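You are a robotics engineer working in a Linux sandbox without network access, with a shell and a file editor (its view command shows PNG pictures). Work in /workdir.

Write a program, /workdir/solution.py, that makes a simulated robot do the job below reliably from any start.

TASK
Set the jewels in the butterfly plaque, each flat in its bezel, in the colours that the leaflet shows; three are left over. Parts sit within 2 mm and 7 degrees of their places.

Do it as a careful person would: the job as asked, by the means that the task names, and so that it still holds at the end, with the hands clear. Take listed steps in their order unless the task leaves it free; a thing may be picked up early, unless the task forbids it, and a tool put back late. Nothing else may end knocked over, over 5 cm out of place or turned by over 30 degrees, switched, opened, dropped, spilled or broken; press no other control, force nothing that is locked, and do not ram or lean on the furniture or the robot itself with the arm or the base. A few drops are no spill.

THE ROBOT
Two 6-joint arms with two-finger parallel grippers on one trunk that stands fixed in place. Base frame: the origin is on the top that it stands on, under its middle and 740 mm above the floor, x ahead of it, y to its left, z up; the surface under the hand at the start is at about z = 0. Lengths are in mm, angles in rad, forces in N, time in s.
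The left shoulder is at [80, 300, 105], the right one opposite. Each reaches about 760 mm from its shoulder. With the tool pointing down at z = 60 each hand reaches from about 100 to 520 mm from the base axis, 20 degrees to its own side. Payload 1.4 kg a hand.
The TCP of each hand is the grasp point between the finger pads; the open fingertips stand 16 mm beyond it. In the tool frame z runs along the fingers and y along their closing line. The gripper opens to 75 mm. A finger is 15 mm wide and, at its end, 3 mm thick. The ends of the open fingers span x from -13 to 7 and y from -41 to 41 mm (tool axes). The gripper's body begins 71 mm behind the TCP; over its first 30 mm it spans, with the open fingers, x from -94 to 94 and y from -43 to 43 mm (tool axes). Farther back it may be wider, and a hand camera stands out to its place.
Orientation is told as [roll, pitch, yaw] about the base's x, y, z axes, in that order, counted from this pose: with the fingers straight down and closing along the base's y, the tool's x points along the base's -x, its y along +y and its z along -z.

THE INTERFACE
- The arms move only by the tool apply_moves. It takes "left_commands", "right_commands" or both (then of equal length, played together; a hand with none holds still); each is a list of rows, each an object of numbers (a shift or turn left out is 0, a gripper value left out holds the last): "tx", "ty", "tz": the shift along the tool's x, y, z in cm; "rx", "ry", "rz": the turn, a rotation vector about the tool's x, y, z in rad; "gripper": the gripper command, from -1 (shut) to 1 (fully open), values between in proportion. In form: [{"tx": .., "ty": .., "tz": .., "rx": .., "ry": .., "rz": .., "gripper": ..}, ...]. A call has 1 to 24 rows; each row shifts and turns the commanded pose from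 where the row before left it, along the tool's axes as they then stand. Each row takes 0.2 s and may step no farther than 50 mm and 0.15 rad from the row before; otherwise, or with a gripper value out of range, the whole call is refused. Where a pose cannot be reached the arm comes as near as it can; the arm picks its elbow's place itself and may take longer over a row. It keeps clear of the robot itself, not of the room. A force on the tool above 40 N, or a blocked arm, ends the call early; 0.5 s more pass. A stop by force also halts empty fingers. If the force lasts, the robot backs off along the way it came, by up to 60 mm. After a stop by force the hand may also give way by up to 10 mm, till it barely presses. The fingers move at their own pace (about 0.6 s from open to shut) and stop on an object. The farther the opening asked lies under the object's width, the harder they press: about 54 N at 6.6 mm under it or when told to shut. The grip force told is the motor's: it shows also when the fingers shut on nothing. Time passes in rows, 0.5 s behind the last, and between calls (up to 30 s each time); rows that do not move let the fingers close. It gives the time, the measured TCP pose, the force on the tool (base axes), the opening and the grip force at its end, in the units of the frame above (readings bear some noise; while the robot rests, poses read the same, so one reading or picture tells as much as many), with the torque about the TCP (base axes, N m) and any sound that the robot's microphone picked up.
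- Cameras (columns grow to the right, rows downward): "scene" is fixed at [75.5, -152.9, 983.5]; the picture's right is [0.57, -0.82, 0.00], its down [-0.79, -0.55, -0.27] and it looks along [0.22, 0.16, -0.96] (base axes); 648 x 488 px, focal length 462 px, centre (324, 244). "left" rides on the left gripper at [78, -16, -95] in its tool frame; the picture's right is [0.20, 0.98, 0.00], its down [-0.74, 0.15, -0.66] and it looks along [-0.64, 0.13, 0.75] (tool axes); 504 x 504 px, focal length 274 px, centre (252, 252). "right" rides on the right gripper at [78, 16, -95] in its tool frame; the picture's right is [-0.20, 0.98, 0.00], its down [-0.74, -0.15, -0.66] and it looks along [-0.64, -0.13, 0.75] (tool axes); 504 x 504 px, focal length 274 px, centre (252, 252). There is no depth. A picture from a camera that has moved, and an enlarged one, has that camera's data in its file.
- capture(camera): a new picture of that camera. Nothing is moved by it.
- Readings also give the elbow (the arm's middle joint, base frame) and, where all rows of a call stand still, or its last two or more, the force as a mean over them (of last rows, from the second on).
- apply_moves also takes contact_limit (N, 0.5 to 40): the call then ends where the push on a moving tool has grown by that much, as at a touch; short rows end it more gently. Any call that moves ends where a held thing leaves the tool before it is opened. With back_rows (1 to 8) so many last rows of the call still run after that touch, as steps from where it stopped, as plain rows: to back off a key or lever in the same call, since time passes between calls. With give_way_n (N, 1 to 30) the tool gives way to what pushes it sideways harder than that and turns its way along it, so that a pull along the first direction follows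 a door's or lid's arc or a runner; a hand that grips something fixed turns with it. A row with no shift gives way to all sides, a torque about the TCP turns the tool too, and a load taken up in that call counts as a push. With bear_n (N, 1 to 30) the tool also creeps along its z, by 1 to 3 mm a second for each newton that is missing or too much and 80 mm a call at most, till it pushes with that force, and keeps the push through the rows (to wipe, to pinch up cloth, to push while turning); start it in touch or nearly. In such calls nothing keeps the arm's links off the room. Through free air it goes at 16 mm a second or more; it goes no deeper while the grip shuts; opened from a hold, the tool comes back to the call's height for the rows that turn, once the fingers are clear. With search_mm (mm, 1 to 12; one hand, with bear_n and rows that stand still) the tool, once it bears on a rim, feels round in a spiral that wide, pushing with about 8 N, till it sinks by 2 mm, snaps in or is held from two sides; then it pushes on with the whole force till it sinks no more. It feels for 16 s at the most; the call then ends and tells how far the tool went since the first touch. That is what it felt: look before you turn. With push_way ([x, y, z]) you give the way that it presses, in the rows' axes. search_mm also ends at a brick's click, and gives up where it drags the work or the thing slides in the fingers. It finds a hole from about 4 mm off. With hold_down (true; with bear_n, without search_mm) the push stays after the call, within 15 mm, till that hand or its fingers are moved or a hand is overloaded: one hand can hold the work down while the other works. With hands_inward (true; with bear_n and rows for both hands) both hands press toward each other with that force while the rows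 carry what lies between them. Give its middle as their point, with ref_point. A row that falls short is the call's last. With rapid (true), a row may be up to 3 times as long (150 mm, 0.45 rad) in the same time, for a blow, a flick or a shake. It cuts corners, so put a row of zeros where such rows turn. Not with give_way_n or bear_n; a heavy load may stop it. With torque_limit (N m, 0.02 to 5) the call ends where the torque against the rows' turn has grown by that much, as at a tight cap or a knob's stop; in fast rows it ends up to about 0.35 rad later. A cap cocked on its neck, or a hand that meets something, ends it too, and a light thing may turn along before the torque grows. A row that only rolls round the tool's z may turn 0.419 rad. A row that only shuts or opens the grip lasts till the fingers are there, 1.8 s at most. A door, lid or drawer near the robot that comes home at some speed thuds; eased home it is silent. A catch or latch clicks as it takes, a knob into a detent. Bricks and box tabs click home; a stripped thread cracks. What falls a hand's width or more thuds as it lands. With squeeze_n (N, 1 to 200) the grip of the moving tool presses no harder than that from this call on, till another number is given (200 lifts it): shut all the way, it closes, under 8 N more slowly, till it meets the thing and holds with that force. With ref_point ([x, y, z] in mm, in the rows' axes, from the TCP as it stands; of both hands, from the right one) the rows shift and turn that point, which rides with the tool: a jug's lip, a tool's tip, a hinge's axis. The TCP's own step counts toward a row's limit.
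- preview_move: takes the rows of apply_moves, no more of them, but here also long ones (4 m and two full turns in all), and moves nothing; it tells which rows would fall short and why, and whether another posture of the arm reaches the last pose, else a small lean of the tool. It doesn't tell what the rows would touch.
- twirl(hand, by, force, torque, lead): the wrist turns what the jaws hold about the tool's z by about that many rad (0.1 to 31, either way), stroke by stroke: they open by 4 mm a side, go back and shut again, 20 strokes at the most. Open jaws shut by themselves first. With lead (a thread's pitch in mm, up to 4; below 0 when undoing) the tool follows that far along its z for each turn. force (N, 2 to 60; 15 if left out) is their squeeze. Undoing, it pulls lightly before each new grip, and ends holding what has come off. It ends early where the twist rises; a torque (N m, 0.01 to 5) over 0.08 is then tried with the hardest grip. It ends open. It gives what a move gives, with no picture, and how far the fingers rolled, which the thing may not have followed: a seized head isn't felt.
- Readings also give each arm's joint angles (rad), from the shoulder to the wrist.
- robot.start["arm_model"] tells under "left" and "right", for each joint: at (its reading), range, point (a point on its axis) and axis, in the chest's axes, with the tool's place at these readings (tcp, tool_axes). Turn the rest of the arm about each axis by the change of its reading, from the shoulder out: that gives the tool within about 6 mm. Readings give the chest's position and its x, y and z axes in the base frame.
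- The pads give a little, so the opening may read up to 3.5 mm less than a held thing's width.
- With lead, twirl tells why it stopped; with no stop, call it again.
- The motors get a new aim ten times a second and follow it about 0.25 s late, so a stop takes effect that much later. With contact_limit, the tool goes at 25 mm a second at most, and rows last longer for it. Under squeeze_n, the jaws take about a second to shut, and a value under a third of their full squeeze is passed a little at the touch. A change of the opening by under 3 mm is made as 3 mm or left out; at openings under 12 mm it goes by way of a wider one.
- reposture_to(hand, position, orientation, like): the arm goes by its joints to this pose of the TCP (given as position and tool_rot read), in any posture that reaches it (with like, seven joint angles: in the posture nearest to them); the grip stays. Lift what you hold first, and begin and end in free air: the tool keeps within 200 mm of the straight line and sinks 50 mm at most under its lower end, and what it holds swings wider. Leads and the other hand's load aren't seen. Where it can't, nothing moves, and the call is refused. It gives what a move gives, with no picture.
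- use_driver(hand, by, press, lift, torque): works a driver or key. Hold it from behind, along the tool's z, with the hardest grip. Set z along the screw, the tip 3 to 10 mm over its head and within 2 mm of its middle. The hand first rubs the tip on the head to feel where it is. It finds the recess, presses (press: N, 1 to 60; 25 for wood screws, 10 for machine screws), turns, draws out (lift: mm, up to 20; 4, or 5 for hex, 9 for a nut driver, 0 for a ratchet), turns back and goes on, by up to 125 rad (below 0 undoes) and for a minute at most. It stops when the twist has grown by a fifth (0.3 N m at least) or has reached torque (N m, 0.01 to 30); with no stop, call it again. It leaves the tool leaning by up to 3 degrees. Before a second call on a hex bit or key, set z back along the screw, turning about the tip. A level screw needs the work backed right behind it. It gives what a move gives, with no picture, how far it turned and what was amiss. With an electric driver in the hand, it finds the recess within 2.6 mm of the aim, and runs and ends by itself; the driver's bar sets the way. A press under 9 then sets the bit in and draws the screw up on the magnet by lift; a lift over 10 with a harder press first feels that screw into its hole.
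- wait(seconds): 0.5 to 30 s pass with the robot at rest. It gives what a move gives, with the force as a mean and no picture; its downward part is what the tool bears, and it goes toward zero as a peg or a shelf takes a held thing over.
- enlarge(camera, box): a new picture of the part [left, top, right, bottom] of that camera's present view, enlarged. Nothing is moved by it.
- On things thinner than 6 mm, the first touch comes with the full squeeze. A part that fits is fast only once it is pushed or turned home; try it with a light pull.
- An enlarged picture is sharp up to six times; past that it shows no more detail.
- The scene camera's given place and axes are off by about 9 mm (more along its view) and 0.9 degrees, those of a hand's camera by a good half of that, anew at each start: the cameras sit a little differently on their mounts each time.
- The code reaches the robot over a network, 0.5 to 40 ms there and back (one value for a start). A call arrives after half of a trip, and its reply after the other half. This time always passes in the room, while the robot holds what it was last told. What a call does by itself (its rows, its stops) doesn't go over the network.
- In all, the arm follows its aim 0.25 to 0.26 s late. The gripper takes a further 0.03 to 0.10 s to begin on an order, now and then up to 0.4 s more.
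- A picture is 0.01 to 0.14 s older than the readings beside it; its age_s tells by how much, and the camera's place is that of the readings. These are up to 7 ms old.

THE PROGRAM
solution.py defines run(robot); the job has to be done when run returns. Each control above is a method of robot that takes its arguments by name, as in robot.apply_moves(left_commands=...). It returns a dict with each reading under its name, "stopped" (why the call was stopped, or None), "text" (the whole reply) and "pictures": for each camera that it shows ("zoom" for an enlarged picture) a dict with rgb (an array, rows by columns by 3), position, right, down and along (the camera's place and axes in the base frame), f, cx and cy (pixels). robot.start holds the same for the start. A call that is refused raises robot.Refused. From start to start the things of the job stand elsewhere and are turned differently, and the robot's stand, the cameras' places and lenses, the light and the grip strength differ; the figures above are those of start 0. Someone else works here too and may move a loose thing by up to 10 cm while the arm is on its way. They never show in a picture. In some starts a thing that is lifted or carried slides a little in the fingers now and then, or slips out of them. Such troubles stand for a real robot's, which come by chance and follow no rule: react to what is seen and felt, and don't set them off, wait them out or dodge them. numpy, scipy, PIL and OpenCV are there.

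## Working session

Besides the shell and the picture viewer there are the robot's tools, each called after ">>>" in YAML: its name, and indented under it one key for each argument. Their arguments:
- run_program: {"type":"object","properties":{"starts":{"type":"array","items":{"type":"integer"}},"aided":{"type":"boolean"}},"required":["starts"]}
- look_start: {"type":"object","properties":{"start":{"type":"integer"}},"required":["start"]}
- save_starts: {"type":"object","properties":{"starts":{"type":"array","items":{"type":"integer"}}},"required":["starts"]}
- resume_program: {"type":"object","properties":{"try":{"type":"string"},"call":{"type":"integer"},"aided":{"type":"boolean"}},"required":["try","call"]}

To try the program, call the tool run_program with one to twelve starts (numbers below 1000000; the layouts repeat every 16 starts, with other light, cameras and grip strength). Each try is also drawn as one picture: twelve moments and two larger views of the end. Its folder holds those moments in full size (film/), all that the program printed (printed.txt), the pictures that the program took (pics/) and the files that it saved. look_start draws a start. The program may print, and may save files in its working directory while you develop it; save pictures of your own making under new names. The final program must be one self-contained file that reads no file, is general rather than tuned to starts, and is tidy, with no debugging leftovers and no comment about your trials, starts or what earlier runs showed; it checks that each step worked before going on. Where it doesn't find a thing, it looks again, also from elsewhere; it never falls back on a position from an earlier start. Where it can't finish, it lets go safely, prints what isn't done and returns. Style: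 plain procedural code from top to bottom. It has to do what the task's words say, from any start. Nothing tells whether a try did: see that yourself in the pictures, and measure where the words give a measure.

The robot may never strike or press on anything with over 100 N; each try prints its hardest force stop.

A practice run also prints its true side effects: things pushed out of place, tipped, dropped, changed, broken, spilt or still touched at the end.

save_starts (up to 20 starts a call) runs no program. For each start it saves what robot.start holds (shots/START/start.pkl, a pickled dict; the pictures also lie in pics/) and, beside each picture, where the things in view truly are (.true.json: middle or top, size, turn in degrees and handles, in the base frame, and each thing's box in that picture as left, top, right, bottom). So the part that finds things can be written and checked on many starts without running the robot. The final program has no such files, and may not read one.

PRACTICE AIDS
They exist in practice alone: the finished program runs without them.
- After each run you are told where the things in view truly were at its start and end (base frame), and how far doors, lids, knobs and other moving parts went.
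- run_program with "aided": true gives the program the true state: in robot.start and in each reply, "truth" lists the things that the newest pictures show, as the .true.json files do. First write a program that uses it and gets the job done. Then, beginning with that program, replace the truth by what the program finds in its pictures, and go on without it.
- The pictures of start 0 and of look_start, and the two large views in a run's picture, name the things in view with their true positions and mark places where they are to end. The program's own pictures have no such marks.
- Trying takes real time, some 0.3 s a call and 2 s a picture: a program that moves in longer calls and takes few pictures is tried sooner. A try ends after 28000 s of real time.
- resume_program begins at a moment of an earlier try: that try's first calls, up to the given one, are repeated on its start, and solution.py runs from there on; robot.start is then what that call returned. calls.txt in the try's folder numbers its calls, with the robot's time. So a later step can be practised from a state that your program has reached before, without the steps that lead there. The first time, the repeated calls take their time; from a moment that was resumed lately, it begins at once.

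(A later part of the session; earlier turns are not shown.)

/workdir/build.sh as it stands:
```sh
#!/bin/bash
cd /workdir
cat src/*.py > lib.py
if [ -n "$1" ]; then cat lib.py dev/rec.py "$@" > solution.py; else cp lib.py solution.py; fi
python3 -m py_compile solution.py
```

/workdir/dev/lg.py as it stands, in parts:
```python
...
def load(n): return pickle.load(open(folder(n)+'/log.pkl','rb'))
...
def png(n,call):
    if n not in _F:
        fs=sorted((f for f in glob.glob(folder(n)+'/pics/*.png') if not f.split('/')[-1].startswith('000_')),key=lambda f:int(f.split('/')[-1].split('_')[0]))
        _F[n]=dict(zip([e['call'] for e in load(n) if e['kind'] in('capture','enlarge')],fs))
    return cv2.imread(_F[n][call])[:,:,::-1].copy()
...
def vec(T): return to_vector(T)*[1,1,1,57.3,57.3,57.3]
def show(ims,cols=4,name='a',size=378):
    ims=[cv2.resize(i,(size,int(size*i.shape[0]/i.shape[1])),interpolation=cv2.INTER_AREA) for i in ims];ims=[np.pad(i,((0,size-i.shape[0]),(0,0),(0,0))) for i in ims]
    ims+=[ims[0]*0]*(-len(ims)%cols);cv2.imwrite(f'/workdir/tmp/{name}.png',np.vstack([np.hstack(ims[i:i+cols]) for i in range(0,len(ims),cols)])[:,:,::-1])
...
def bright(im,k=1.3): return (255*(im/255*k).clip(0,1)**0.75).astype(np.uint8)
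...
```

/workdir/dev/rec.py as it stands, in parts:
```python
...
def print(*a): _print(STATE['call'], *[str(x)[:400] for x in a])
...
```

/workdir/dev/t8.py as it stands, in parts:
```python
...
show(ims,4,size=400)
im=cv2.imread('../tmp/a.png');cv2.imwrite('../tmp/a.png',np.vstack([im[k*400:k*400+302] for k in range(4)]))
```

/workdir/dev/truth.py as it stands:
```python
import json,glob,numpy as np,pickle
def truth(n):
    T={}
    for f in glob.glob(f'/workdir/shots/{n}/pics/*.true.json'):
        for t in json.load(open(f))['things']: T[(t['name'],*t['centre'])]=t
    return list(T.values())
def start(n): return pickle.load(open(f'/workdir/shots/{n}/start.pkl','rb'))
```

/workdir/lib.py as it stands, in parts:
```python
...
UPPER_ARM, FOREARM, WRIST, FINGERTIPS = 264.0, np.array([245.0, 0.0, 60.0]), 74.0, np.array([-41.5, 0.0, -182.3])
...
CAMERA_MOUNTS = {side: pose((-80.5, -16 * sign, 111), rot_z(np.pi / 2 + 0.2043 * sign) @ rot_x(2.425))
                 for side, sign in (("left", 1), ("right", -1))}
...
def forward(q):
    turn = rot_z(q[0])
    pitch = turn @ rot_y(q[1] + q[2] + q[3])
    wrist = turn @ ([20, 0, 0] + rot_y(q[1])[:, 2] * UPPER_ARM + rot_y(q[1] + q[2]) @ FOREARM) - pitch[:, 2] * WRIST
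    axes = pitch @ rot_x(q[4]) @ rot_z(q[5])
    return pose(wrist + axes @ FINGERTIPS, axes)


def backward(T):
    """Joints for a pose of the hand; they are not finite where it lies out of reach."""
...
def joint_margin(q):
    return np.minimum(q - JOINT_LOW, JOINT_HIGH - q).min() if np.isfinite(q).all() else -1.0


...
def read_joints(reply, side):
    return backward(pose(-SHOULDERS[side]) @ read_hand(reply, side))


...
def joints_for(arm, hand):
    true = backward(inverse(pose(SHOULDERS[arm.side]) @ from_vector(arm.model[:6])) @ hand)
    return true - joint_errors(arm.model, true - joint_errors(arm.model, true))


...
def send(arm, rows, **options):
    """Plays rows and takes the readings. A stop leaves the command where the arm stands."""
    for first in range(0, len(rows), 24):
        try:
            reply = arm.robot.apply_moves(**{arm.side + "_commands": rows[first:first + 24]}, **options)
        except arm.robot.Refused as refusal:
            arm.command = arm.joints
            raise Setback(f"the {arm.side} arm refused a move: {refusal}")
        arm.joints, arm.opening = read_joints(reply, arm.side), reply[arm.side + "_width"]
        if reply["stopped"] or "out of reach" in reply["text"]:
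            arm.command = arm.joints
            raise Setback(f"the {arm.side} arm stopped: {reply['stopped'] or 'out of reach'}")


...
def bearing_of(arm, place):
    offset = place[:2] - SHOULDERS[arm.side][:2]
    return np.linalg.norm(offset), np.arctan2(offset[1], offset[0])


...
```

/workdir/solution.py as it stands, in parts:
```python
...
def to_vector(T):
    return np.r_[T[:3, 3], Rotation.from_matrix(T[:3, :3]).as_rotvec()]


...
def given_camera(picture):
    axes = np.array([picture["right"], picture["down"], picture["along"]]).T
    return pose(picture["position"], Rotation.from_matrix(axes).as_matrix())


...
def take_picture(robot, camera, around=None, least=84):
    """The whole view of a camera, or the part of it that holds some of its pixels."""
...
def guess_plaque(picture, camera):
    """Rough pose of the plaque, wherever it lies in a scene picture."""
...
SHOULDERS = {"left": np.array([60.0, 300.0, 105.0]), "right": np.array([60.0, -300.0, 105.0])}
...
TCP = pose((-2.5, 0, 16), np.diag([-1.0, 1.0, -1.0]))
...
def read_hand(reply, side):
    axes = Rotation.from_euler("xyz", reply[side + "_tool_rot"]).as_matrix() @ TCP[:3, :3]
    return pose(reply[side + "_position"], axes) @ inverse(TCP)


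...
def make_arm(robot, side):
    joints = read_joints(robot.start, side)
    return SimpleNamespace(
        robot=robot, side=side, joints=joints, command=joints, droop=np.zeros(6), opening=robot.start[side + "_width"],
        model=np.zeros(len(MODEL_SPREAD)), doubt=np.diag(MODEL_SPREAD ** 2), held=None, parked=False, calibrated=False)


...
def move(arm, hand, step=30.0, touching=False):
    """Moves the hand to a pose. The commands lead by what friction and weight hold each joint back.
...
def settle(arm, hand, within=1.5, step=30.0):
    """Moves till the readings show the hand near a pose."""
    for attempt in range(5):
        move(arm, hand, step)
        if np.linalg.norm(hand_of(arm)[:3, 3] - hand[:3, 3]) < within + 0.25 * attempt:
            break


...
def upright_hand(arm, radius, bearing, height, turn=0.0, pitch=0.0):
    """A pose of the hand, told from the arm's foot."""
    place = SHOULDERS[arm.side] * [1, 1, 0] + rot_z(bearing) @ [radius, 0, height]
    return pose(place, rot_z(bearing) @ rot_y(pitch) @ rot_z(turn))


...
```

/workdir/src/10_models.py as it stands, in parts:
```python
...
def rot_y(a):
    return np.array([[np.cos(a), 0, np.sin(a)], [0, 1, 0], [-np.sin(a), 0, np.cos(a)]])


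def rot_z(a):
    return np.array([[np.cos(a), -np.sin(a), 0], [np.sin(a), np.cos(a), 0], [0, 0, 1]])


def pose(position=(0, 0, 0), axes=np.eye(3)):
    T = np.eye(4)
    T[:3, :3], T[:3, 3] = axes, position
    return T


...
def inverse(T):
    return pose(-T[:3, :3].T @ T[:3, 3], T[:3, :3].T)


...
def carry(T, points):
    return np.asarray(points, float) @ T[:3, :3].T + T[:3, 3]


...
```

```bash
cd /workdir
cd dev; python - <<'E'
from lg import *
for n in ['11/17','11/18','11/20']+[f'12/{s}' for s in range(21,33)]:
  L=load(n);last=None;out=[];touch=False
  for e in L:
    if e['kind']=='pick': last=None;touch=False
    if e['kind']=='move' and last is not None and e['args'][1][2,3]<29: touch=True
    if e['kind']=='see_held' and 'after' in e:
        G=inverse(e['after'][0]['grip']['hand'])
        if last is not None:
            d=vec(inverse(last)@G)
            if not touch and (np.linalg.norm(d[:3])>1.2 or np.linalg.norm(d[3:])>3): out.append((e['call'],d.round(1).tolist()))
        last=G;touch=False
  print(n,out[:5])
  load.cache_clear()
E
python tr.py 12/21 316 322 | cut -c1-330; python tr.py 12/31 472 477 | cut -c1-330
```

```text
11/17 [(362, [0.3, -0.1, -1.5, -0.4, -2.5, -0.1])]
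11/18 [(188, [-0.0, -0.0, -1.3, -0.0, -0.1, 0.2]), (281, [-0.8, 0.2, -0.8, 0.8, 4.5, 0.1])]
11/20 []
12/21 [(134, [-0.1, -0.2, -2.3, -0.5, -0.2, 0.2])]
12/22 []
12/23 [(118, [0.0, -0.1, -2.7, -0.7, -0.0, -0.0])]
12/24 []
12/25 [(192, [0.5, 0.0, -1.6, 0.2, -3.0, 0.3]), (340, [-0.6, -0.0, -1.1, 0.3, 4.0, 0.2]), (410, [-0.1, 0.1, -1.6, -0.0, -0.1, -0.7])]
12/26 []
12/27 [(225, [-0.1, -0.1, -2.8, -0.2, 0.2, -0.0]), (386, [-0.3, -0.0, -2.8, -0.2, 1.3, -0.3]), (416, [-0.3, -0.1, -1.3, -0.5, 0.5, 0.0])]
12/28 []
12/29 [(65, [0.3, -0.1, -2.3, -0.8, -1.9, -0.0]), (267, [-0.3, -0.0, -0.6, -0.2, 3.6, -0.4])]
12/30 []
12/31 []
12/32 []
316   move r [ 191.7 -240.5   27.4] err [ 0.   0.5 -0.2] [0.1 0.1 0.1] droop [-3. -2. -0.  1. -4.  4.] F [-0. -0. -1.]
317 PICK  the right arm stopped: out of reach
317 fingers 75.0 -> 75.1 
318   move r [ 192.2 -240.2   62. ] err [ 0.9 -0.2 -0.3] [-0.1 -0.1  0. ] droop [-2. -2. -1.  2. -4.  2.] F [-1. -1. -1.]
319 move the right arm stopped: out of reach
320 STOP None t: 349.9
left_position: [314.3, 313.3, 122.2]
left_tool_rot: [-0.038, -0.004, 0.063]
left_wrist_force: [0.8, 0.4, 0.0]
left_moment: [0.0, -0.01, 0.03]
left_width: 30.8
left_gripper_force: 0.1
left_joint angles: [-0.075, 0.098, 0.0, 1.735, 1.306, 1.532, -0.012]
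left_elbow: [105.8, 303.1, 368.0]
right
320   move r [ 299.2 -372.7  100. ] err [-3.1 -1.4  2.8] [ 0.3 -0.2 -1.1] droop [ 3.  3. -2. -1. -6.  4.] F [-0.  0. -1.]
472     plaque [-0.5 -0.   0.2 -0.  -0.  -0.1] 
473     jewel oval 0.64 [0.3, 0.0, 0.3, 0.0, -0.1, -0.1]
473     off [ 0.3  0.   0.3  0.  -0.1 -0.1] [0.3 0.3 0.3]
473 fingers 75.0 -> 74.6 
474 move the left arm stopped: out of reach
475 STOP None t: 489.9
left_position: [189.7, 250.5, 82.1]
left_tool_rot: [0.03, -0.053, -0.614]
left_wrist_force: [0.3, -1.0, 0.0]
left_moment: [-0.04, 0.01, 0.0]
left_width: 74.6
left_gripper_force: 0.1
left_joint angles: [0.443, -0.4, 0.0, 2.306, 1.18, 1.592, -0.171]
left_elbow: [-15.0, 335.9, 347.9]
left hand
475   move l [191.7 512.5 100. ] err [-4.   1.9  1. ] [ 0.8 -0.3  1. ] droop [-10.  -0.  -3.   1.  -3.   9.] F [-1. -2. -0.]
```

```bash
cd /workdir; cd dev; python - <<'E'
from lg import *
import re
for n in ['12/21','12/31']:
  L=load(n)
  for i,e in enumerate(L):
    if e['kind']=='apply_moves' and 'text' in e['r']:
        t=e['r']['text'];k=t.find('out of reach');print(n,e['call'],t[max(0,k-150):k+350].replace('\n',' | '))
        m=[x for x in L[:i] if x['kind']=='move'][-1];A=SimpleNamespace(**m['args'][0]);print(' from',A.joints,'to',joints_for(A,m['args'][1]),'goal',vec(m['args'][1]).round(), 'cam r',bearing_of(A,carry(m['args'][1],CAMERA_MOUNTS[A.side][:3,3]))[0])
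E
```

```text
12/21 320 width: 75.1 | right_gripper_force: 0.0 | right_joint angles: [0.757, -0.351, 0.0, 2.32, 1.264, 1.78, -0.112] | right_elbow: [9.2, -349.1, 352.9] | right hand out of reach, approached as far as the arm can: row 11 (row 11: the arm would meet the robot's body; short by 2.0 mm and 0.122 rad) | right joints allow a turn about the tool's z of: [0.0, -1.222] | chest position: [0.0, -0.1, 105.2] | chest axes: [[1.0, 0.0, 0.0], [0.0, 1.0, 0.0], [0.0, 0.0, 1.0]]
 from [ 1.1  -0.27  0.76 -0.32 -0.31  0.96] to [ 0.22 -0.46  0.77 -0.34 -0.04 -1.27] goal [ 192. -240.   62.   -0.    0.  -60.] cam r 174.1043476907362
12/31 475 eft_width: 74.6 | left_gripper_force: 0.1 | left_joint angles: [0.443, -0.4, 0.0, 2.306, 1.18, 1.592, -0.171] | left_elbow: [-15.0, 335.9, 347.9] | left hand out of reach, approached as far as the arm can: row 14 (row 14: the arm would meet the robot's body; short by 3.0 mm and 0.087 rad) | right_position: [319.9, -287.6, 117.6] | right_tool_rot: [0.049, -0.077, -0.003] | right_wrist_force: [-0.6, -0.9, -0.2] | right_moment: [-0.03, -0.05, 0.03] | right_width: 75.0 | right_gripper_force: 0.0 | right_joint angles: [0.
 from [-0.81 -0.21  0.6  -0.46  0.01 -1.36] to [-0.1  -0.58  0.83 -0.3   0.03  0.97] goal [164. 250.  62.   0.   0.  50.] cam r 138.21284679155687
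12/31 488 eft_width: 74.6 | left_gripper_force: 0.1 | left_joint angles: [0.093, -0.545, 0.0, 2.382, 1.258, 1.6, 0.927] | left_elbow: [-56.1, 310.9, 330.9] | left hand out of reach, approached as far as the arm can: row 9 (row 9: the arm would meet the robot's body; short by 4.0 mm and 0.017 rad) | right_position: [319.9, -287.6, 117.6] | right_tool_rot: [0.049, -0.077, -0.003] | right_wrist_force: [-0.7, -0.1, 0.9] | right_moment: [0.03, 0.01, 0.01] | right_width: 75.0 | right_gripper_force: 0.0 | right_joint angles: [0.014, 
 from [ 0.04  0.19  0.23 -0.46  0.04  0.05] to [-0.09 -0.58  0.83 -0.3   0.03  0.96] goal [164. 250.  62.   0.   0.  50.] cam r 138.21284679155687
```

```bash
cd /workdir/dev; python - <<'E'
from lg import *
import re
pts=np.array([[-80.5,0,111],[-96,-43,87],[-96,43,87],[-96,0,87]])
def info(q,side):
    H=forward(q);P=carry(H,np.vstack([pts,CAMERA_MOUNTS[side][:3,3]]));return np.r_[np.hypot(*H[:2,3]),H[2,3]+105,q[5]*100,np.hypot(P[:,0],P[:,1]),P[4,2]+105].round()
for f in sorted(glob.glob('../runs/*/log.pkl')):
  n=f.split('/')[2].replace('_start','/');
  try: L=load(n)
  except Exception: continue
  best=None
  for i,e in enumerate(L):
    if e['kind']=='apply_moves':
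      for side in('left','right'):
        if side+'_commands' in e['kw']:
          q=read_joints(e['r'],side)
          if 'text' in e['r'] and 'meet the robot' in e['r']['text']: print(n,e['call'],side,'HIT',info(q,side))
          else:
            I=info(q,side)
            if best is None or I[7]<best[7]: best=I
  print(n,'closest ok',best);load.cache_clear()
E
```

```text
Traceback (most recent call last):
  File "<stdin>", line 12, in <module>
TypeError: string indices must be integers, not 'str'
```

```bash
cd /workdir/dev; cat > hit.py <<'E'
from lg import *
import re
pts=np.array([[-80.5,0,111],[-96,-43,87],[-96,43,87],[-96,0,87]])
def info(q,side):
    H=forward(q);P=carry(H,np.vstack([pts,CAMERA_MOUNTS[side][:3,3]]));return np.r_[np.hypot(*H[:2,3]),H[2,3]+105,q[5]*100,np.hypot(P[:,0],P[:,1]),P[4,2]+105].round()
for f in sorted(glob.glob('../runs/*/log.pkl')):
  n=f.split('/')[2].replace('_start','/');
  if int(n[:3])<int(sys.argv[1]): continue
  L=load(n)
  best=None
  for i,e in enumerate(L):
    if e['kind']=='apply_moves':
      for side in('left','right'):
        if side+'_commands' in e['kw']:
          q=read_joints(e['r'],side)
          if 'text' in e['r'] and 'meet the robot' in e['r']['text']: print(n,e['call'],side,'HIT',info(q,side))
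          else:
            I=info(q,side)
            if best is None or I[7]<best[7]: best=I
  if best[7]<150: print(n,'closest ok',best)
  load.cache_clear()
E
python hit.py 8
```

```text
009/3 closest ok [198.  68. -23. 120.  92. 135. 107. 128. 177.]Traceback (most recent call last):
  File "/workdir/dev/hit.py", line 20, in <module>
    if best[7]<150: print(n,'closest ok',best)
       ~~~~^^^
TypeError: 'NoneType' object is not subscriptable
```

```bash
cd /workdir/dev; sed -i 's/if best\[7\]<150/if best is not None and best[7]<150/' hit.py; python hit.py 11
```

```text
011/16 closest ok [213.  68.  -3. 113. 108. 113. 102. 115. 161.]
011/17 closest ok [156.  71.  38.  97. 126.  56.  87.  86. 186.]
011/18 closest ok [207.  69. -32. 124.  93. 146. 115. 134. 172.]
011/20 closest ok [124.  72. -49.  75.  31. 117.  74.  91. 181.]
012/21 320 right HIT [122.  67.  11.  53.  83.  23.  44.  45. 181.]
012/21 closest ok [125.  12. -20.  89.  55. 102.  70.  98. 142.]
012/22 closest ok [211.  65. -65. 160. 115. 196. 155. 145. 173.]
012/23 closest ok [123.  64. -24.  77.  40. 100.  63.  88. 191.]
012/24 closest ok [184.  27. -36. 134.  93. 155. 120. 124. 149.]
012/25 closest ok [146.  65. -20.  73.  47.  93.  60.  82. 177.]
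012/26 closest ok [205.  62. -17. 126. 103. 134. 112. 132. 172.]
012/27 closest ok [216.  17. -16. 101.  92. 118.  97. 107.  88.]
012/30 closest ok [169.  63.  27.  94. 115.  62.  82.  85. 171.]
012/31 475 left HIT [142.  66. -17.  60.  39.  84.  49.  54. 172.]
012/31 488 left HIT [125.  66.  93. 118. 164.  86. 123. 133. 173.]
012/31 closest ok [170.  62.  10.  97. 100.  81.  80. 101. 177.]
012/32 closest ok [150.  11. -47.  99.  54. 133.  92. 113. 126.]
```

```bash
cd /workdir
cd dev; python - <<'E'
from lg import *
from truth import *
for s in range(16):
    T=truth(s);pl=[t for t in T if 'plaque' in t['name']][0];c=np.array(pl['centre'][:2])
    out=[]
    for t in T:
        if 'tray' in t['name'] or 'leaflet' in t['name']: out.append((t['name'][:7],(np.array(t['centre'][:2])-c).round().astype(int).tolist(),t.get('turn_deg',t.get('turn'))))
    print(s,c,out)
print([t for t in T if 'leaflet' in t['name'] or 'tray' in t['name']])
for p in np.arange(0,-0.8,-0.1):
    H=pose((220-120*p,0,150-220*p-105),rot_y(p));q=backward(H);C=H@CAMERA_MOUNTS['left'];print(round(p,1),q,joint_margin(q),C[:3,3]+[0,0,105])
E
```

```text
0 [329. 122.] [('jewel t', [-26, 264], None)]
1 [336.   9.] [('jewel t', [-2, 301], None)]
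2 [225.  43.] [('jewel t', [128, 252], None)]
3 [240.  63.] []
4 [297.   0.] []
5 [255. -28.] []
6 [335. 202.] [('jewel t', [-29, 277], None)]
7 [224. -10.] []
8 [294. 226.] [('leaflet', [336, -23], None)]
9 [324.  -2.] []
10 [212.   4.] []
11 [320. 106.] [('jewel t', [16, 307], None)]
12 [291. -73.] [('jewel t', [155, -293], None)]
13 [352. 217.] [('jewel t', [-46, 264], None)]
14 [250. -89.] [('jewel t', [71, -284], None)]
15 [277. 221.] [('jewel t', [-6, 280], None)]
[{'name': 'jewel tray', 'centre': [271.0, 501.0, 5.0], 'size': [165.0, 290.0, 9.0], 'yaw': -98.0, 'tilt': 0, 'foot_top_z': [0.0, 9.0], 'box': [127, 0, 397, 337]}]
0.0 [ 0.   -0.03  0.12 -0.09 -0.    0.  ] 0.05627181665918882 [139.5 -16.  261. ]
-0.1 [ 0.   -0.06  0.05 -0.09 -0.    0.  ] 0.0540201420034843 [140.82 -16.   274.41]
-0.2 [ 0.   -0.09 -0.02 -0.09 -0.    0.  ] 0.059403045566142704 [143.05 -16.   286.79]
-0.3 [ 0.   -0.11 -0.08 -0.11 -0.    0.  ] 0.07266176659346399 [146.29 -16.   298.25]
-0.4 [ 0.   -0.13 -0.14 -0.13 -0.    0.  ] 0.09409455569465933 [150.63 -16.   308.89]
-0.5 [ 0.   -0.14 -0.2  -0.16 -0.    0.  ] 0.12406015056467237 [156.14 -16.   318.82]
-0.6 [ 0.   -0.15 -0.25 -0.2  -0.    0.  ] 0.1629578999162629 [162.89 -16.   328.16]
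-0.7 [ 0.   -0.16 -0.29 -0.25 -0.    0.  ] 0.2111854908196539 [170.92 -16.   337.04]
```

```bash
cd /workdir/dev; python - <<'E'
from lg import *
from truth import *
import os
# merge truth over all saved starts of one layout, draw the layouts
ims=[]
for s in range(16):
    T={}
    for k in map(int,os.listdir('../shots')):
        if k%16==s:
            for t in truth(k): T[(t['name'],round(t['centre'][0]/8),round(t['centre'][1]/8))]=t
    im=np.full((400,640,3),255,np.uint8)
    P=lambda p:np.c_[320-np.atleast_2d(p)[:,1]/2.2,385-np.atleast_2d(p)[:,0]/2.2].astype(np.int32)
    for t in T.values():
        c=np.array(t['centre'][:2]);h=np.array(t['size'][:2])/2;R=rot_z(np.radians(t.get('yaw',0)))[:2,:2]
        cv2.polylines(im,[P(c+(h*[(1,1),(-1,1),(-1,-1),(1,-1)])@R.T)],True,(255,0,0) if 'leaf' in t['name'] else (0,0,0))
        if 'leaf' in t['name']: lf=t
    for f in([60,300],[60,-300],[0,0]): cv2.circle(im,tuple(P(f)[0].tolist()),20,(0,0,255))
    cv2.putText(im,str(s),(5,25),0,0.9,(255,0,0),2);ims.append(im)
    pickle.dump(list(T.values()),open(f'../tmp/layout{s}.pkl','wb'))
print(lf)
im=np.vstack([np.hstack(ims[i:i+4]) for i in range(0,16,4)]);cv2.imwrite('../tmp/a.png',cv2.resize(im,None,fx=.62,fy=.62,interpolation=cv2.INTER_AREA)[:,:,::-1])
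E
```

```text
{'name': 'leaflet', 'centre': [630.0, 203.0, 133.0], 'size': [420.0, 193.0, 265.0], 'yaw': -90.0, 'tilt': 0, 'foot_top_z': [0.0, 265.0], 'box': [0, 242, 312, 504]}
```

View /workdir/tmp/a.png

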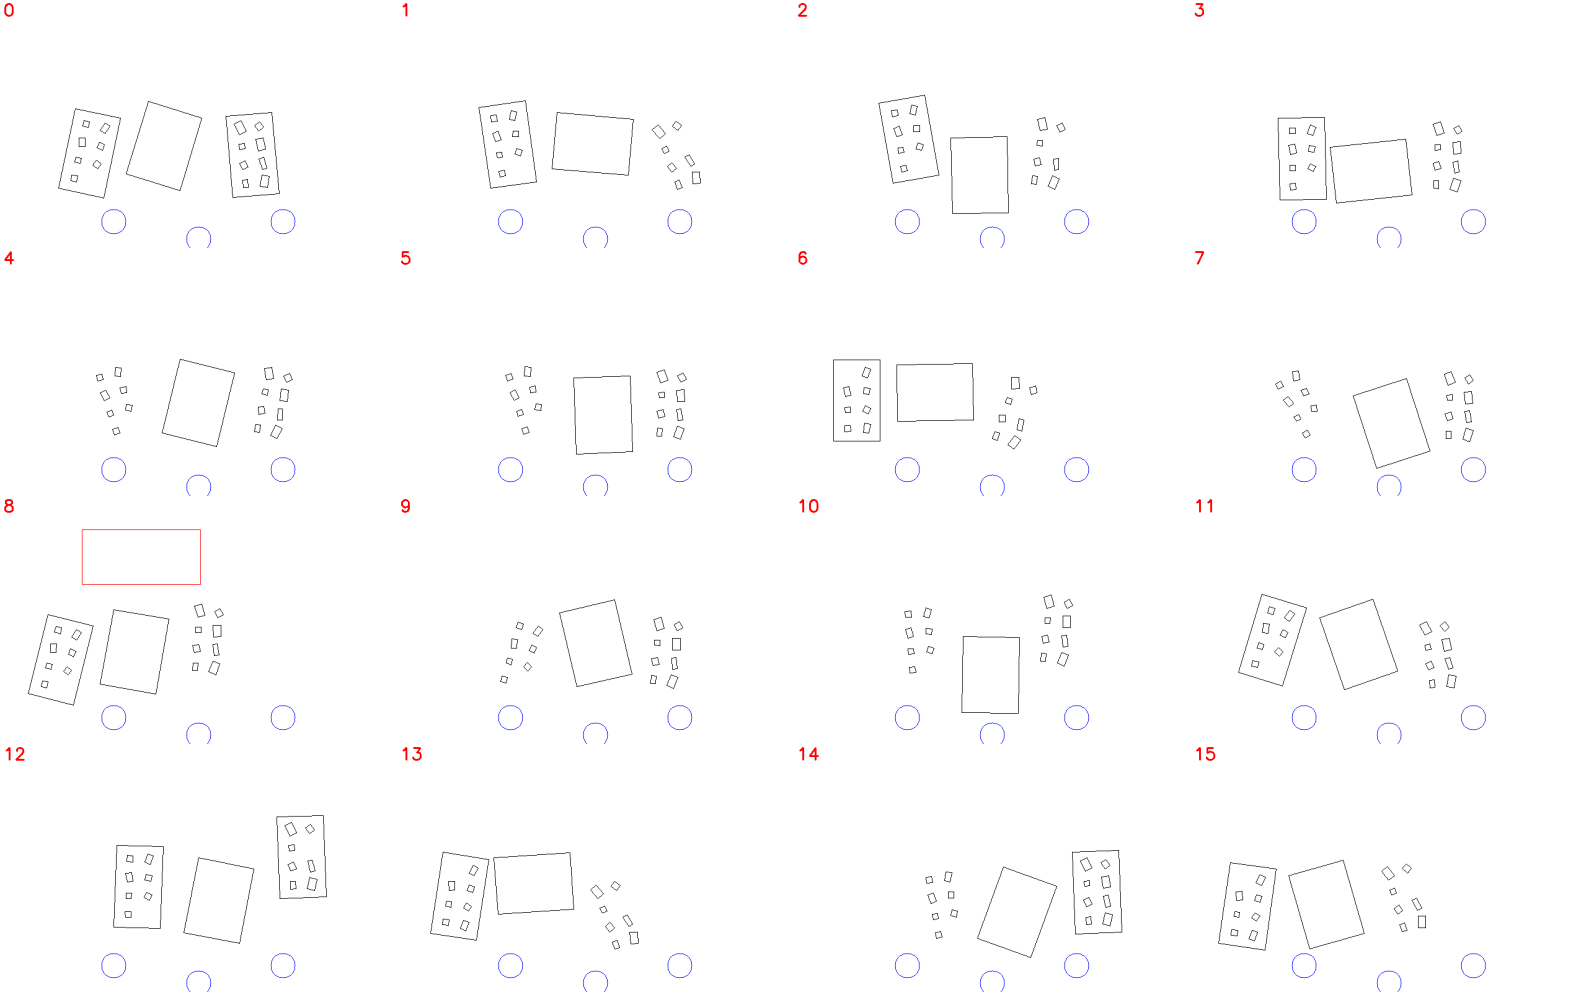

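```bash
cd /workdir; cp solution.py tmp/solution_run012.py; cp -r src tmp/src_run012; cat > dev/x2.py <<'E'


def _run(robot):
    import re, json
    job = SimpleNamespace(robot=robot, arms=[make_arm(robot, side) for side in SHOULDERS])
    arm = job.arms[0]
    out = []
    if abs(robot.start["pictures"]["scene"]["position"][1] - 625) < 30:
        for h in (12, 27, 62):
            for p in (-0.36, -0.12, 0, 0.24, 0.48):
                for t in (0, 0.5, -0.5, 1, -1, 1.5, -1.5, 1.95):
                    Hs = [read_hand(robot.start, "left")] + [upright_hand(arm, r, 0, h, t, p) for r in range(230, 70, -10)]
                    rows = [dict(zip(("tx", "ty", "tz", "rx", "ry", "rz"), (to_vector(inverse(a @ TCP) @ b @ TCP) / [10, 10, 10, 1, 1, 1]).tolist())) for a, b in zip(Hs, Hs[1:])]
                    try: text = robot.preview_move(left_commands=rows)["text"]
                    except robot.Refused as e: text = "refused " + str(e)
                    out.append((h, p, t, text))
        json.dump(out, open("preview.json", "w"))
    g = guess_plaque(take_picture(robot, "scene"), given_camera(robot.start["pictures"]["scene"]))
    for arm in job.arms:
        side = np.sign(SHOULDERS[arm.side][1])
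        for place in [(280, 50), g[:2, 3].clip([200, -100], [400, 250]), (380, np.clip(g[1, 3], -100, 250) + side * 280), (220, np.clip(g[1, 3], -100, 250) + side * 280), (620, g[1, 3])]:
            radius, bearing = bearing_of(arm, np.array(place))
            pitch = np.clip(0.3 - np.arctan2(radius - 150, 290), -0.7, 0)
            settle(arm, upright_hand(arm, 220 - 120 * pitch, bearing, 140 - 220 * pitch, pitch=pitch), within=5)
            take_picture(robot, arm.side)
        move(arm, upright_hand(arm, 250, 0, 100))
E
./build.sh dev/x2.py
```

```text
(no output)
```

>>> run_program:
  starts: [28,136,13]

```text
start 28: the program ran to its end; ended at 29 s after 143 calls; force stops 0; side effects: none; picture: runs/017_start28/film.png
truly, at the start (base frame, mm): butterfly plaque middle [291.0, -73.0, 12.0], turned -11.0 degrees; yellow round jewel middle [372.0, 177.0, 12.0], turned -11.0 degrees; red oblong jewel middle [346.0, -336.0, 12.0], turned 3.0 degrees; blue marquise jewel middle [414.0, -401.0, 12.0], turned 14.0 degrees; purple teardrop jewel middle [350.0, -404.0, 12.0], turned -13.0 degrees; pink round jewel middle [306.0, 179.0, 12.0], turned -27.0 degrees; teal hexagon jewel middle [412.0, -333.0, 12.0], turned 22.0 degrees; green oval jewel middle [374.0, 245.0, 12.0], turned 10.0 degrees; orange square jewel middle [308.0, 247.0, 12.0], turned -1.0 degrees; purple teardrop jewel middle [545.0, -328.0, 12.0], turned 24.0 degrees; pink round jewel middle [242.0, 249.0, 12.0], turned 2.0 degrees; teal hexagon jewel middle [546.0, -396.0, 12.0], turned 36.0 degrees; green oval jewel middle [438.0, 175.0, 12.0], turned -22.0 degrees; orange square jewel middle [478.0, -331.0, 12.0], turned 6.0 degrees; blue round jewel middle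 [440.0, 243.0, 12.0], turned -3.0 degrees; jewel tray middle [446.0, -366.0, 5.0], turned -88.0 degrees
truly, at the end (base frame, mm): butterfly plaque middle [291.0, -73.0, 12.0], turned -11.0 degrees; red oblong jewel middle [346.0, -336.0, 12.0], turned 3.0 degrees; blue marquise jewel middle [414.0, -401.0, 12.0], turned 14.0 degrees; purple teardrop jewel middle [350.0, -404.0, 12.0], turned -13.0 degrees; pink round jewel middle [306.0, 179.0, 12.0], turned -27.0 degrees; teal hexagon jewel middle [412.0, -333.0, 12.0], turned 22.0 degrees; orange square jewel middle [308.0, 247.0, 12.0], turned -1.0 degrees; purple teardrop jewel middle [545.0, -328.0, 12.0], turned 24.0 degrees; pink round jewel middle [242.0, 249.0, 12.0], turned 2.0 degrees; teal hexagon jewel middle [546.0, -396.0, 12.0], turned 36.0 degrees; green oval jewel middle [438.0, 175.0, 12.0], turned -22.0 degrees; orange square jewel middle [478.0, -331.0, 12.0], turned 6.0 degrees; jewel tray middle [340.0, 212.0, 5.0], turned -92.0 degrees; pink oval jewel middle [240.0, 181.0, 12.0], turned -12.0 degrees; blue round jewel middle [440.0, 243.0, 12.0], turned -3.0 degrees; jewel tray middle [446.0, -366.0, 5.0], turned -88.0 degrees
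143 calls 143 robot time 29.3 real 61 cpu 1

start 136: the program ran to its end; ended at 26 s after 23 calls; force stops 0; side effects: none; picture: runs/017_start136/film.png
truly, at the start (base frame, mm): butterfly plaque middle [294.0, 226.0, 12.0], turned -10.0 degrees; yellow round jewel middle [290.0, 448.0, 12.0], turned -23.0 degrees; blue marquise jewel middle [301.0, -62.0, 12.0], turned 7.0 degrees; pink round jewel middle [226.0, 464.0, 12.0], turned -39.0 degrees; teal hexagon jewel middle [306.0, 6.0, 12.0], turned 15.0 degrees; green oval jewel middle [307.0, 514.0, 12.0], turned -2.0 degrees; orange square jewel middle [243.0, 530.0, 12.0], turned -13.0 degrees; purple teardrop jewel middle [440.0, -5.0, 12.0], turned 17.0 degrees; pink round jewel middle [179.0, 546.0, 12.0], turned -11.0 degrees; teal hexagon jewel middle [432.0, -73.0, 12.0], turned 29.0 degrees; green oval jewel middle [354.0, 432.0, 12.0], turned -35.0 degrees; orange square jewel middle [372.0, 0.0, 12.0], turned -1.0 degrees; blue round jewel middle [371.0, 498.0, 12.0], turned -15.0 degrees; leaflet middle [630.0, 203.0, 133.0], turned -90.0 degrees; green teardrop jewel middle [368.0, -67.0, 12.0], turned 2.0 degrees; jewel tray middle [266.0, 489.0, 5.0], turned -104.0 degrees
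truly, at the end (base frame, mm): butterfly plaque middle [294.0, 226.0, 12.0], turned -10.0 degrees; yellow round jewel middle [290.0, 448.0, 12.0], turned -23.0 degrees; blue marquise jewel middle [301.0, -62.0, 12.0], turned 7.0 degrees; pink round jewel middle [226.0, 464.0, 12.0], turned -39.0 degrees; teal hexagon jewel middle [306.0, 6.0, 12.0], turned 15.0 degrees; green oval jewel middle [307.0, 514.0, 12.0], turned -2.0 degrees; orange square jewel middle [243.0, 530.0, 12.0], turned -13.0 degrees; purple teardrop jewel middle [440.0, -5.0, 12.0], turned 17.0 degrees; pink round jewel middle [179.0, 546.0, 12.0], turned -11.0 degrees; teal hexagon jewel middle [432.0, -73.0, 12.0], turned 29.0 degrees; green oval jewel middle [354.0, 432.0, 12.0], turned -35.0 degrees; orange square jewel middle [372.0, 0.0, 12.0], turned -1.0 degrees; jewel tray middle [266.0, 489.0, 5.0], turned -104.0 degrees; blue round jewel middle [371.0, 498.0, 12.0], turned -15.0 degrees; pink oval jewel middle [162.0, 480.0, 12.0], turned -24.0 degrees; green teardrop jewel middle [368.0, -67.0, 12.0], turned 2.0 degrees
23 calls 23 robot time 26.3 real 30 cpu 1

start 13: the program ran to its end; ended at 30 s after 23 calls; force stops 0; side effects: none; picture: runs/017_start13/film.png
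truly, at the start (base frame, mm): butterfly plaque middle [352.0, 217.0, 12.0], turned -86.0 degrees; yellow round jewel middle [333.0, 442.0, 12.0], turned -19.0 degrees; red oblong jewel middle [135.0, -74.0, 12.0], turned 20.0 degrees; blue marquise jewel middle [220.0, -116.0, 12.0], turned 31.0 degrees; purple teardrop jewel middle [159.0, -138.0, 12.0], turned 4.0 degrees; pink round jewel middle [268.0, 453.0, 12.0], turned -35.0 degrees; teal hexagon jewel middle [197.0, -52.0, 12.0], turned 40.0 degrees; green oval jewel middle [344.0, 509.0, 12.0], turned 3.0 degrees; orange square jewel middle [279.0, 520.0, 12.0], turned -9.0 degrees; purple teardrop jewel middle [323.0, -7.0, 12.0], turned 42.0 degrees; pink round jewel middle [214.0, 530.0, 12.0], turned -6.0 degrees; teal hexagon jewel middle [344.0, -73.0, 12.0], turned 53.0 degrees; green oval jewel middle [398.0, 431.0, 12.0], turned -30.0 degrees; orange square jewel middle [259.0, -30.0, 12.0], turned 23.0 degrees; pink oval jewel middle [203.0, 463.0, 12.0], turned -20.0 degrees; jewel tray middle [306.0, 481.0, 5.0], turned -99.0 degrees
truly, at the end (base frame, mm): butterfly plaque middle [352.0, 217.0, 12.0], turned -86.0 degrees; yellow round jewel middle [333.0, 442.0, 12.0], turned -19.0 degrees; red oblong jewel middle [135.0, -74.0, 12.0], turned 20.0 degrees; blue marquise jewel middle [220.0, -116.0, 12.0], turned 31.0 degrees; purple teardrop jewel middle [159.0, -138.0, 12.0], turned 4.0 degrees; pink round jewel middle [268.0, 453.0, 12.0], turned -35.0 degrees; teal hexagon jewel middle [197.0, -52.0, 12.0], turned 40.0 degrees; green oval jewel middle [344.0, 509.0, 12.0], turned 3.0 degrees; orange square jewel middle [279.0, 520.0, 12.0], turned -9.0 degrees; purple teardrop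 jewel middle [323.0, -7.0, 12.0], turned 42.0 degrees; pink round jewel middle [214.0, 530.0, 12.0], turned -6.0 degrees; teal hexagon jewel middle [344.0, -73.0, 12.0], turned 53.0 degrees; green oval jewel middle [398.0, 431.0, 12.0], turned -30.0 degrees; orange square jewel middle [259.0, -30.0, 12.0], turned 23.0 degrees; jewel tray middle [306.0, 481.0, 5.0], turned -99.0 degrees; pink oval jewel middle [203.0, 463.0, 12.0], turned -20.0 degrees
23 calls 23 robot time 29.6 real 32 cpu 1
```

```bash
cd /workdir/dev; python - <<'E'
from lg import *
import re
O=json.load(open('../runs/017_start28/preview.json'))
print(O[0][3][:500])
tab={}
for h,p,t,text in O:
    rows=[int(m) for m in re.findall(r'row (\d+): the arm would meet',text)]
    other=[int(m) for m in re.findall(r'row (\d+): (?!the arm would meet)',text)]
    tab.setdefault((h,p),[]).append(f"{240-10*min(rows)}b" if rows else (f"{240-10*min(other)}j" if other else '-'))
for k,v in tab.items(): print(k,' '.join('%5s'%x for x in v))
ims=[]
for n in('17/28','17/136'):
    ims+=[bright(png(n,e['call']),1.1) for e in load(n) if e['kind']=='capture' and e['kw']['camera']!='scene']
show(ims,5,size=340)
E
```

```text
left hand would fall short: row 4, 5, 6, 7, 8, 9, 10, 11, 12, 13, 14, 15, 16 (row 4: the arm would meet the robot's body; short by 11.0 mm and 0.0 rad; no clear posture reaches the last pose from here)
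(12, -0.36)  200b  150b  190b  130b  130b  140b  130b  150b
(12, -0.12)  170b  120b  170b  120b  120b  130b  130b  140b
(12, 0)  160b   80b  150b  110b  110b  120b  120b  130b
(12, 0.24)  120b     -  120b   90b   90b  100b  100b  110b
(12, 0.48)   90b     -   90b     -     -   80b   80b   90b
(27, -0.36)  200b  140b  190b  140b  140b  150b  140b  150b
(27, -0.12)  170b   90b  160b  120b  120b  130b  130b  140b
(27, 0)  150b   80b  150b  110b  110b  120b  120b  130b
(27, 0.24)  120b     -  110b   90b   90b  100b  100b  110b
(27, 0.48)   90b     -   80b   80b   80b   80b   80b   90b
(62, -0.36)  190b  100b  180b  140b  140b  150b  140b  160b
(62, -0.12)  150b   90b  140b  120b  120b  130b  120b  140b
(62, 0)  120b   80b  120b  110b  110b  110b  110b  120b
(62, 0.24)   90b     -   80b   90b   90b  100b  100b  110b
(62, 0.48)   80b     -     -   90b   90b   90b   90b  230j
```

View /workdir/tmp/a.png

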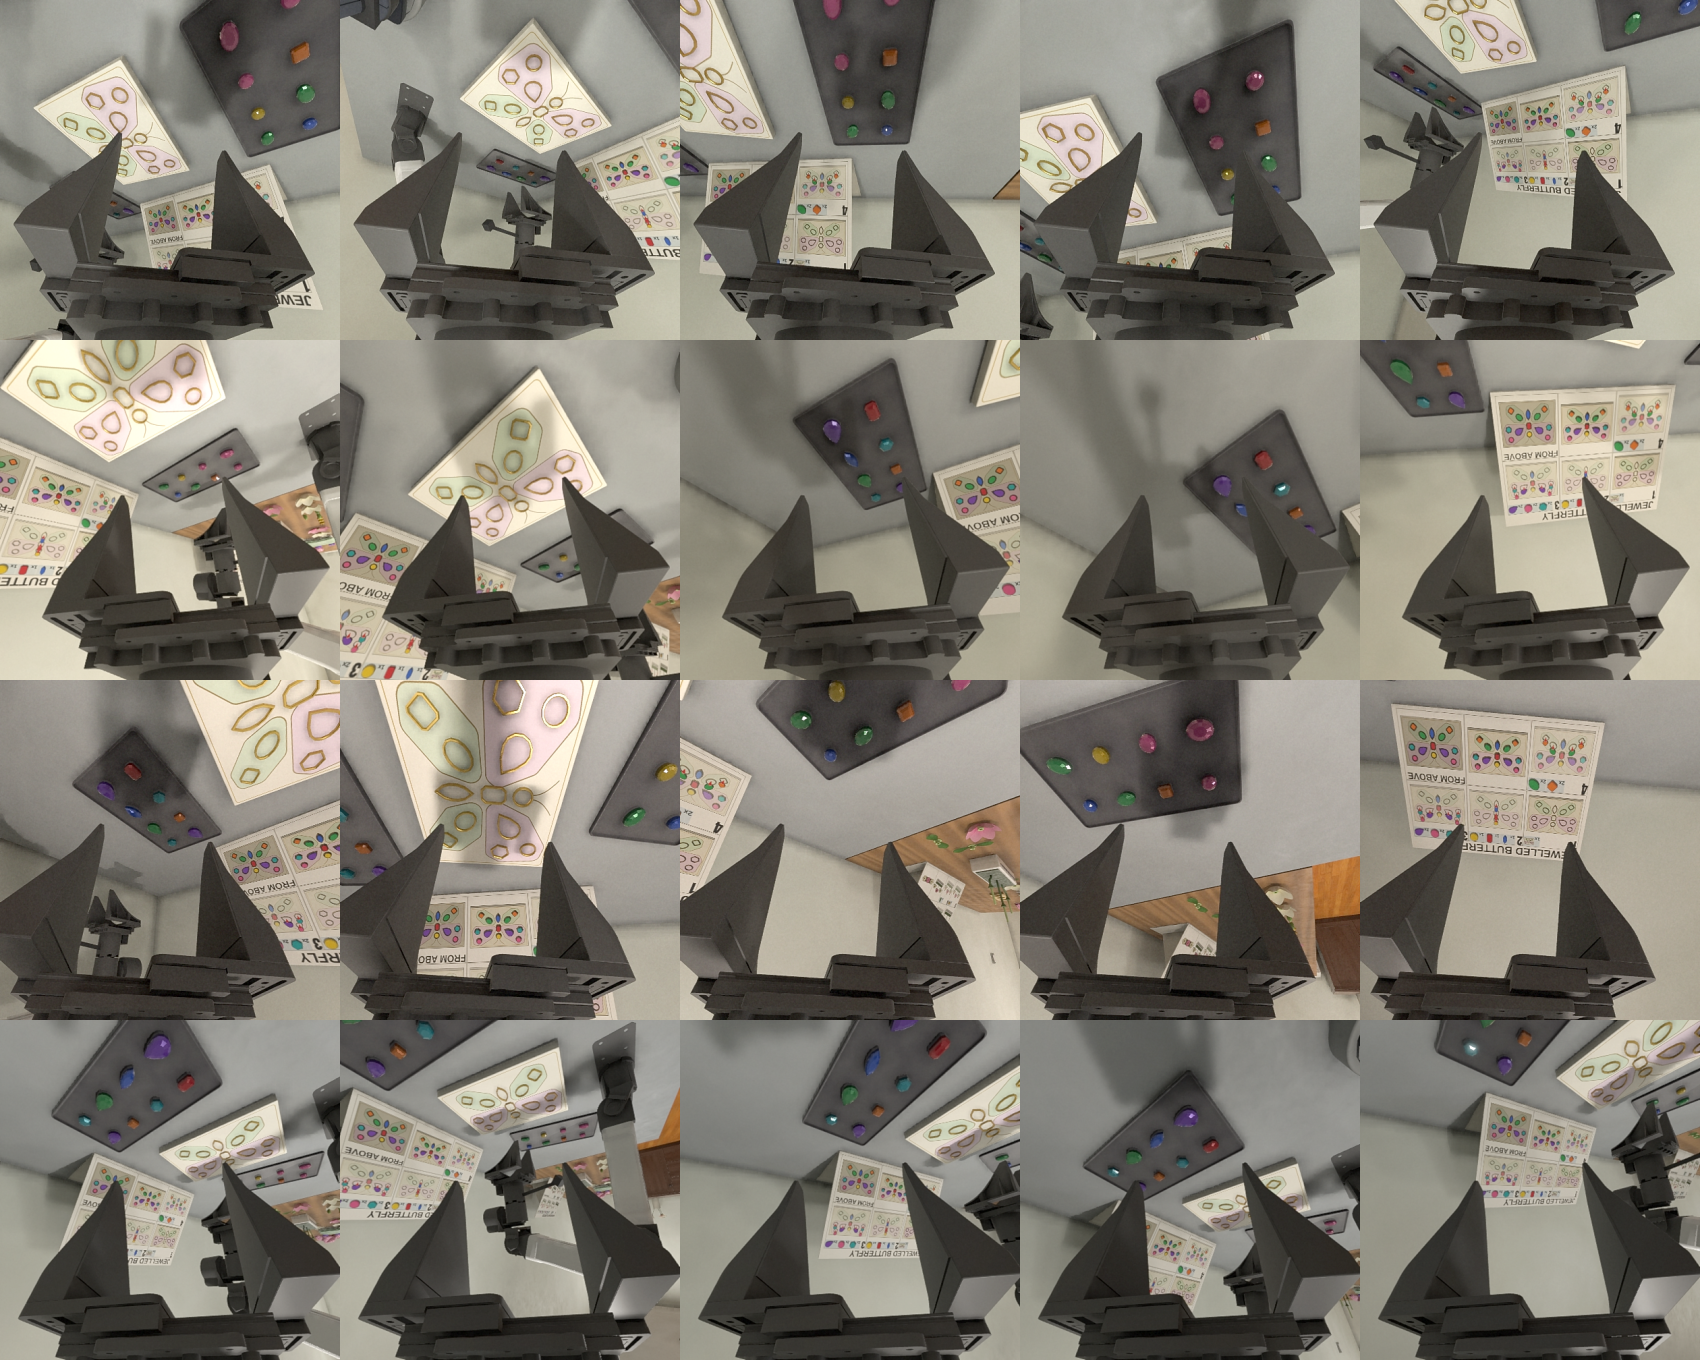

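```bash
cd /workdir/dev; python - <<'E'
from lg import *
import re
O=json.load(open('../runs/017_start28/preview.json'))
tab={}
for h,p,t,text in O:
    rows=[int(m) for m in re.findall(r'row (\d+): the arm would meet',text)]
    if rows:
        r=240-10*min(rows)+10
        H=pose((r,0,h-105),rot_y(p)@rot_z(t));q=backward(H);c=carry(H,CAMERA_MOUNTS['left'][:3,3])
        tab.setdefault((h,p),[]).append('%3d/%.2f/%3d'%(np.hypot(*c[:2]),q[2],np.hypot(*carry(H,-FINGERTIPS)[:2])))
    else: tab.setdefault((h,p),[]).append('-')
for k,v in tab.items(): print('%12s'%str(k),' '.join('%12s'%x for x in v))
E
```

```text
 (12, -0.36)  96/0.96/184  81/1.09/131  90/1.00/171 105/1.16/102  75/1.16/102 145/1.19/ 97 112/1.20/ 88 176/1.22/ 90
 (12, -0.12)  88/0.85/199  75/1.00/145  92/0.87/195 115/1.03/135  84/1.03/135 159/1.06/127 131/1.06/127 193/1.08/119
     (12, 0)  90/0.79/211  59/1.03/127  85/0.84/197 118/0.99/146  86/0.99/146 162/1.01/139 134/1.01/139 197/1.03/130
  (12, 0.24)  79/0.77/213            -  83/0.78/209 123/0.91/168  92/0.91/168 167/0.92/161 139/0.92/161 201/0.93/153
  (12, 0.48)  81/0.75/220            -  85/0.76/217            -            - 170/0.86/181 145/0.86/181 202/0.86/174
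 (27, -0.36)  96/0.91/184  73/1.06/121  90/0.95/171 112/1.09/112  82/1.09/112 153/1.12/106 120/1.13/ 97 176/1.17/ 90
 (27, -0.12)  88/0.81/199  57/1.01/116  82/0.85/185 115/0.98/135  84/0.98/135 159/1.00/127 131/1.00/127 193/1.03/119
     (27, 0)  81/0.78/201  59/0.98/127  85/0.79/197 118/0.94/146  86/0.94/146 162/0.96/139 134/0.96/139 197/0.98/130
  (27, 0.24)  79/0.73/213            -  74/0.78/199 123/0.87/168  92/0.87/168 167/0.88/161 139/0.88/161 201/0.89/153
  (27, 0.48)  81/0.72/220            -  75/0.76/207 137/0.79/197 108/0.79/197 170/0.82/181 145/0.82/181 202/0.82/174
 (62, -0.36)  87/0.81/174  53/0.96/ 82  81/0.85/161 112/0.95/112  82/0.95/112 153/0.98/106 120/0.99/ 97 185/1.02/ 99
 (62, -0.12)  68/0.74/179  57/0.88/116  63/0.78/165 115/0.85/135  84/0.85/135 159/0.87/127 123/0.89/118 193/0.89/119
     (62, 0)  52/0.75/171  59/0.85/127  57/0.76/167 118/0.81/146  86/0.81/146 153/0.85/129 126/0.85/129 187/0.86/120
  (62, 0.24)  50/0.72/183            -  47/0.76/169 123/0.75/168  92/0.75/168 167/0.76/161 139/0.76/161 201/0.76/153
  (62, 0.48)  71/0.67/210            -            - 146/0.66/207 116/0.66/207 179/0.69/191 153/0.69/191            -
```

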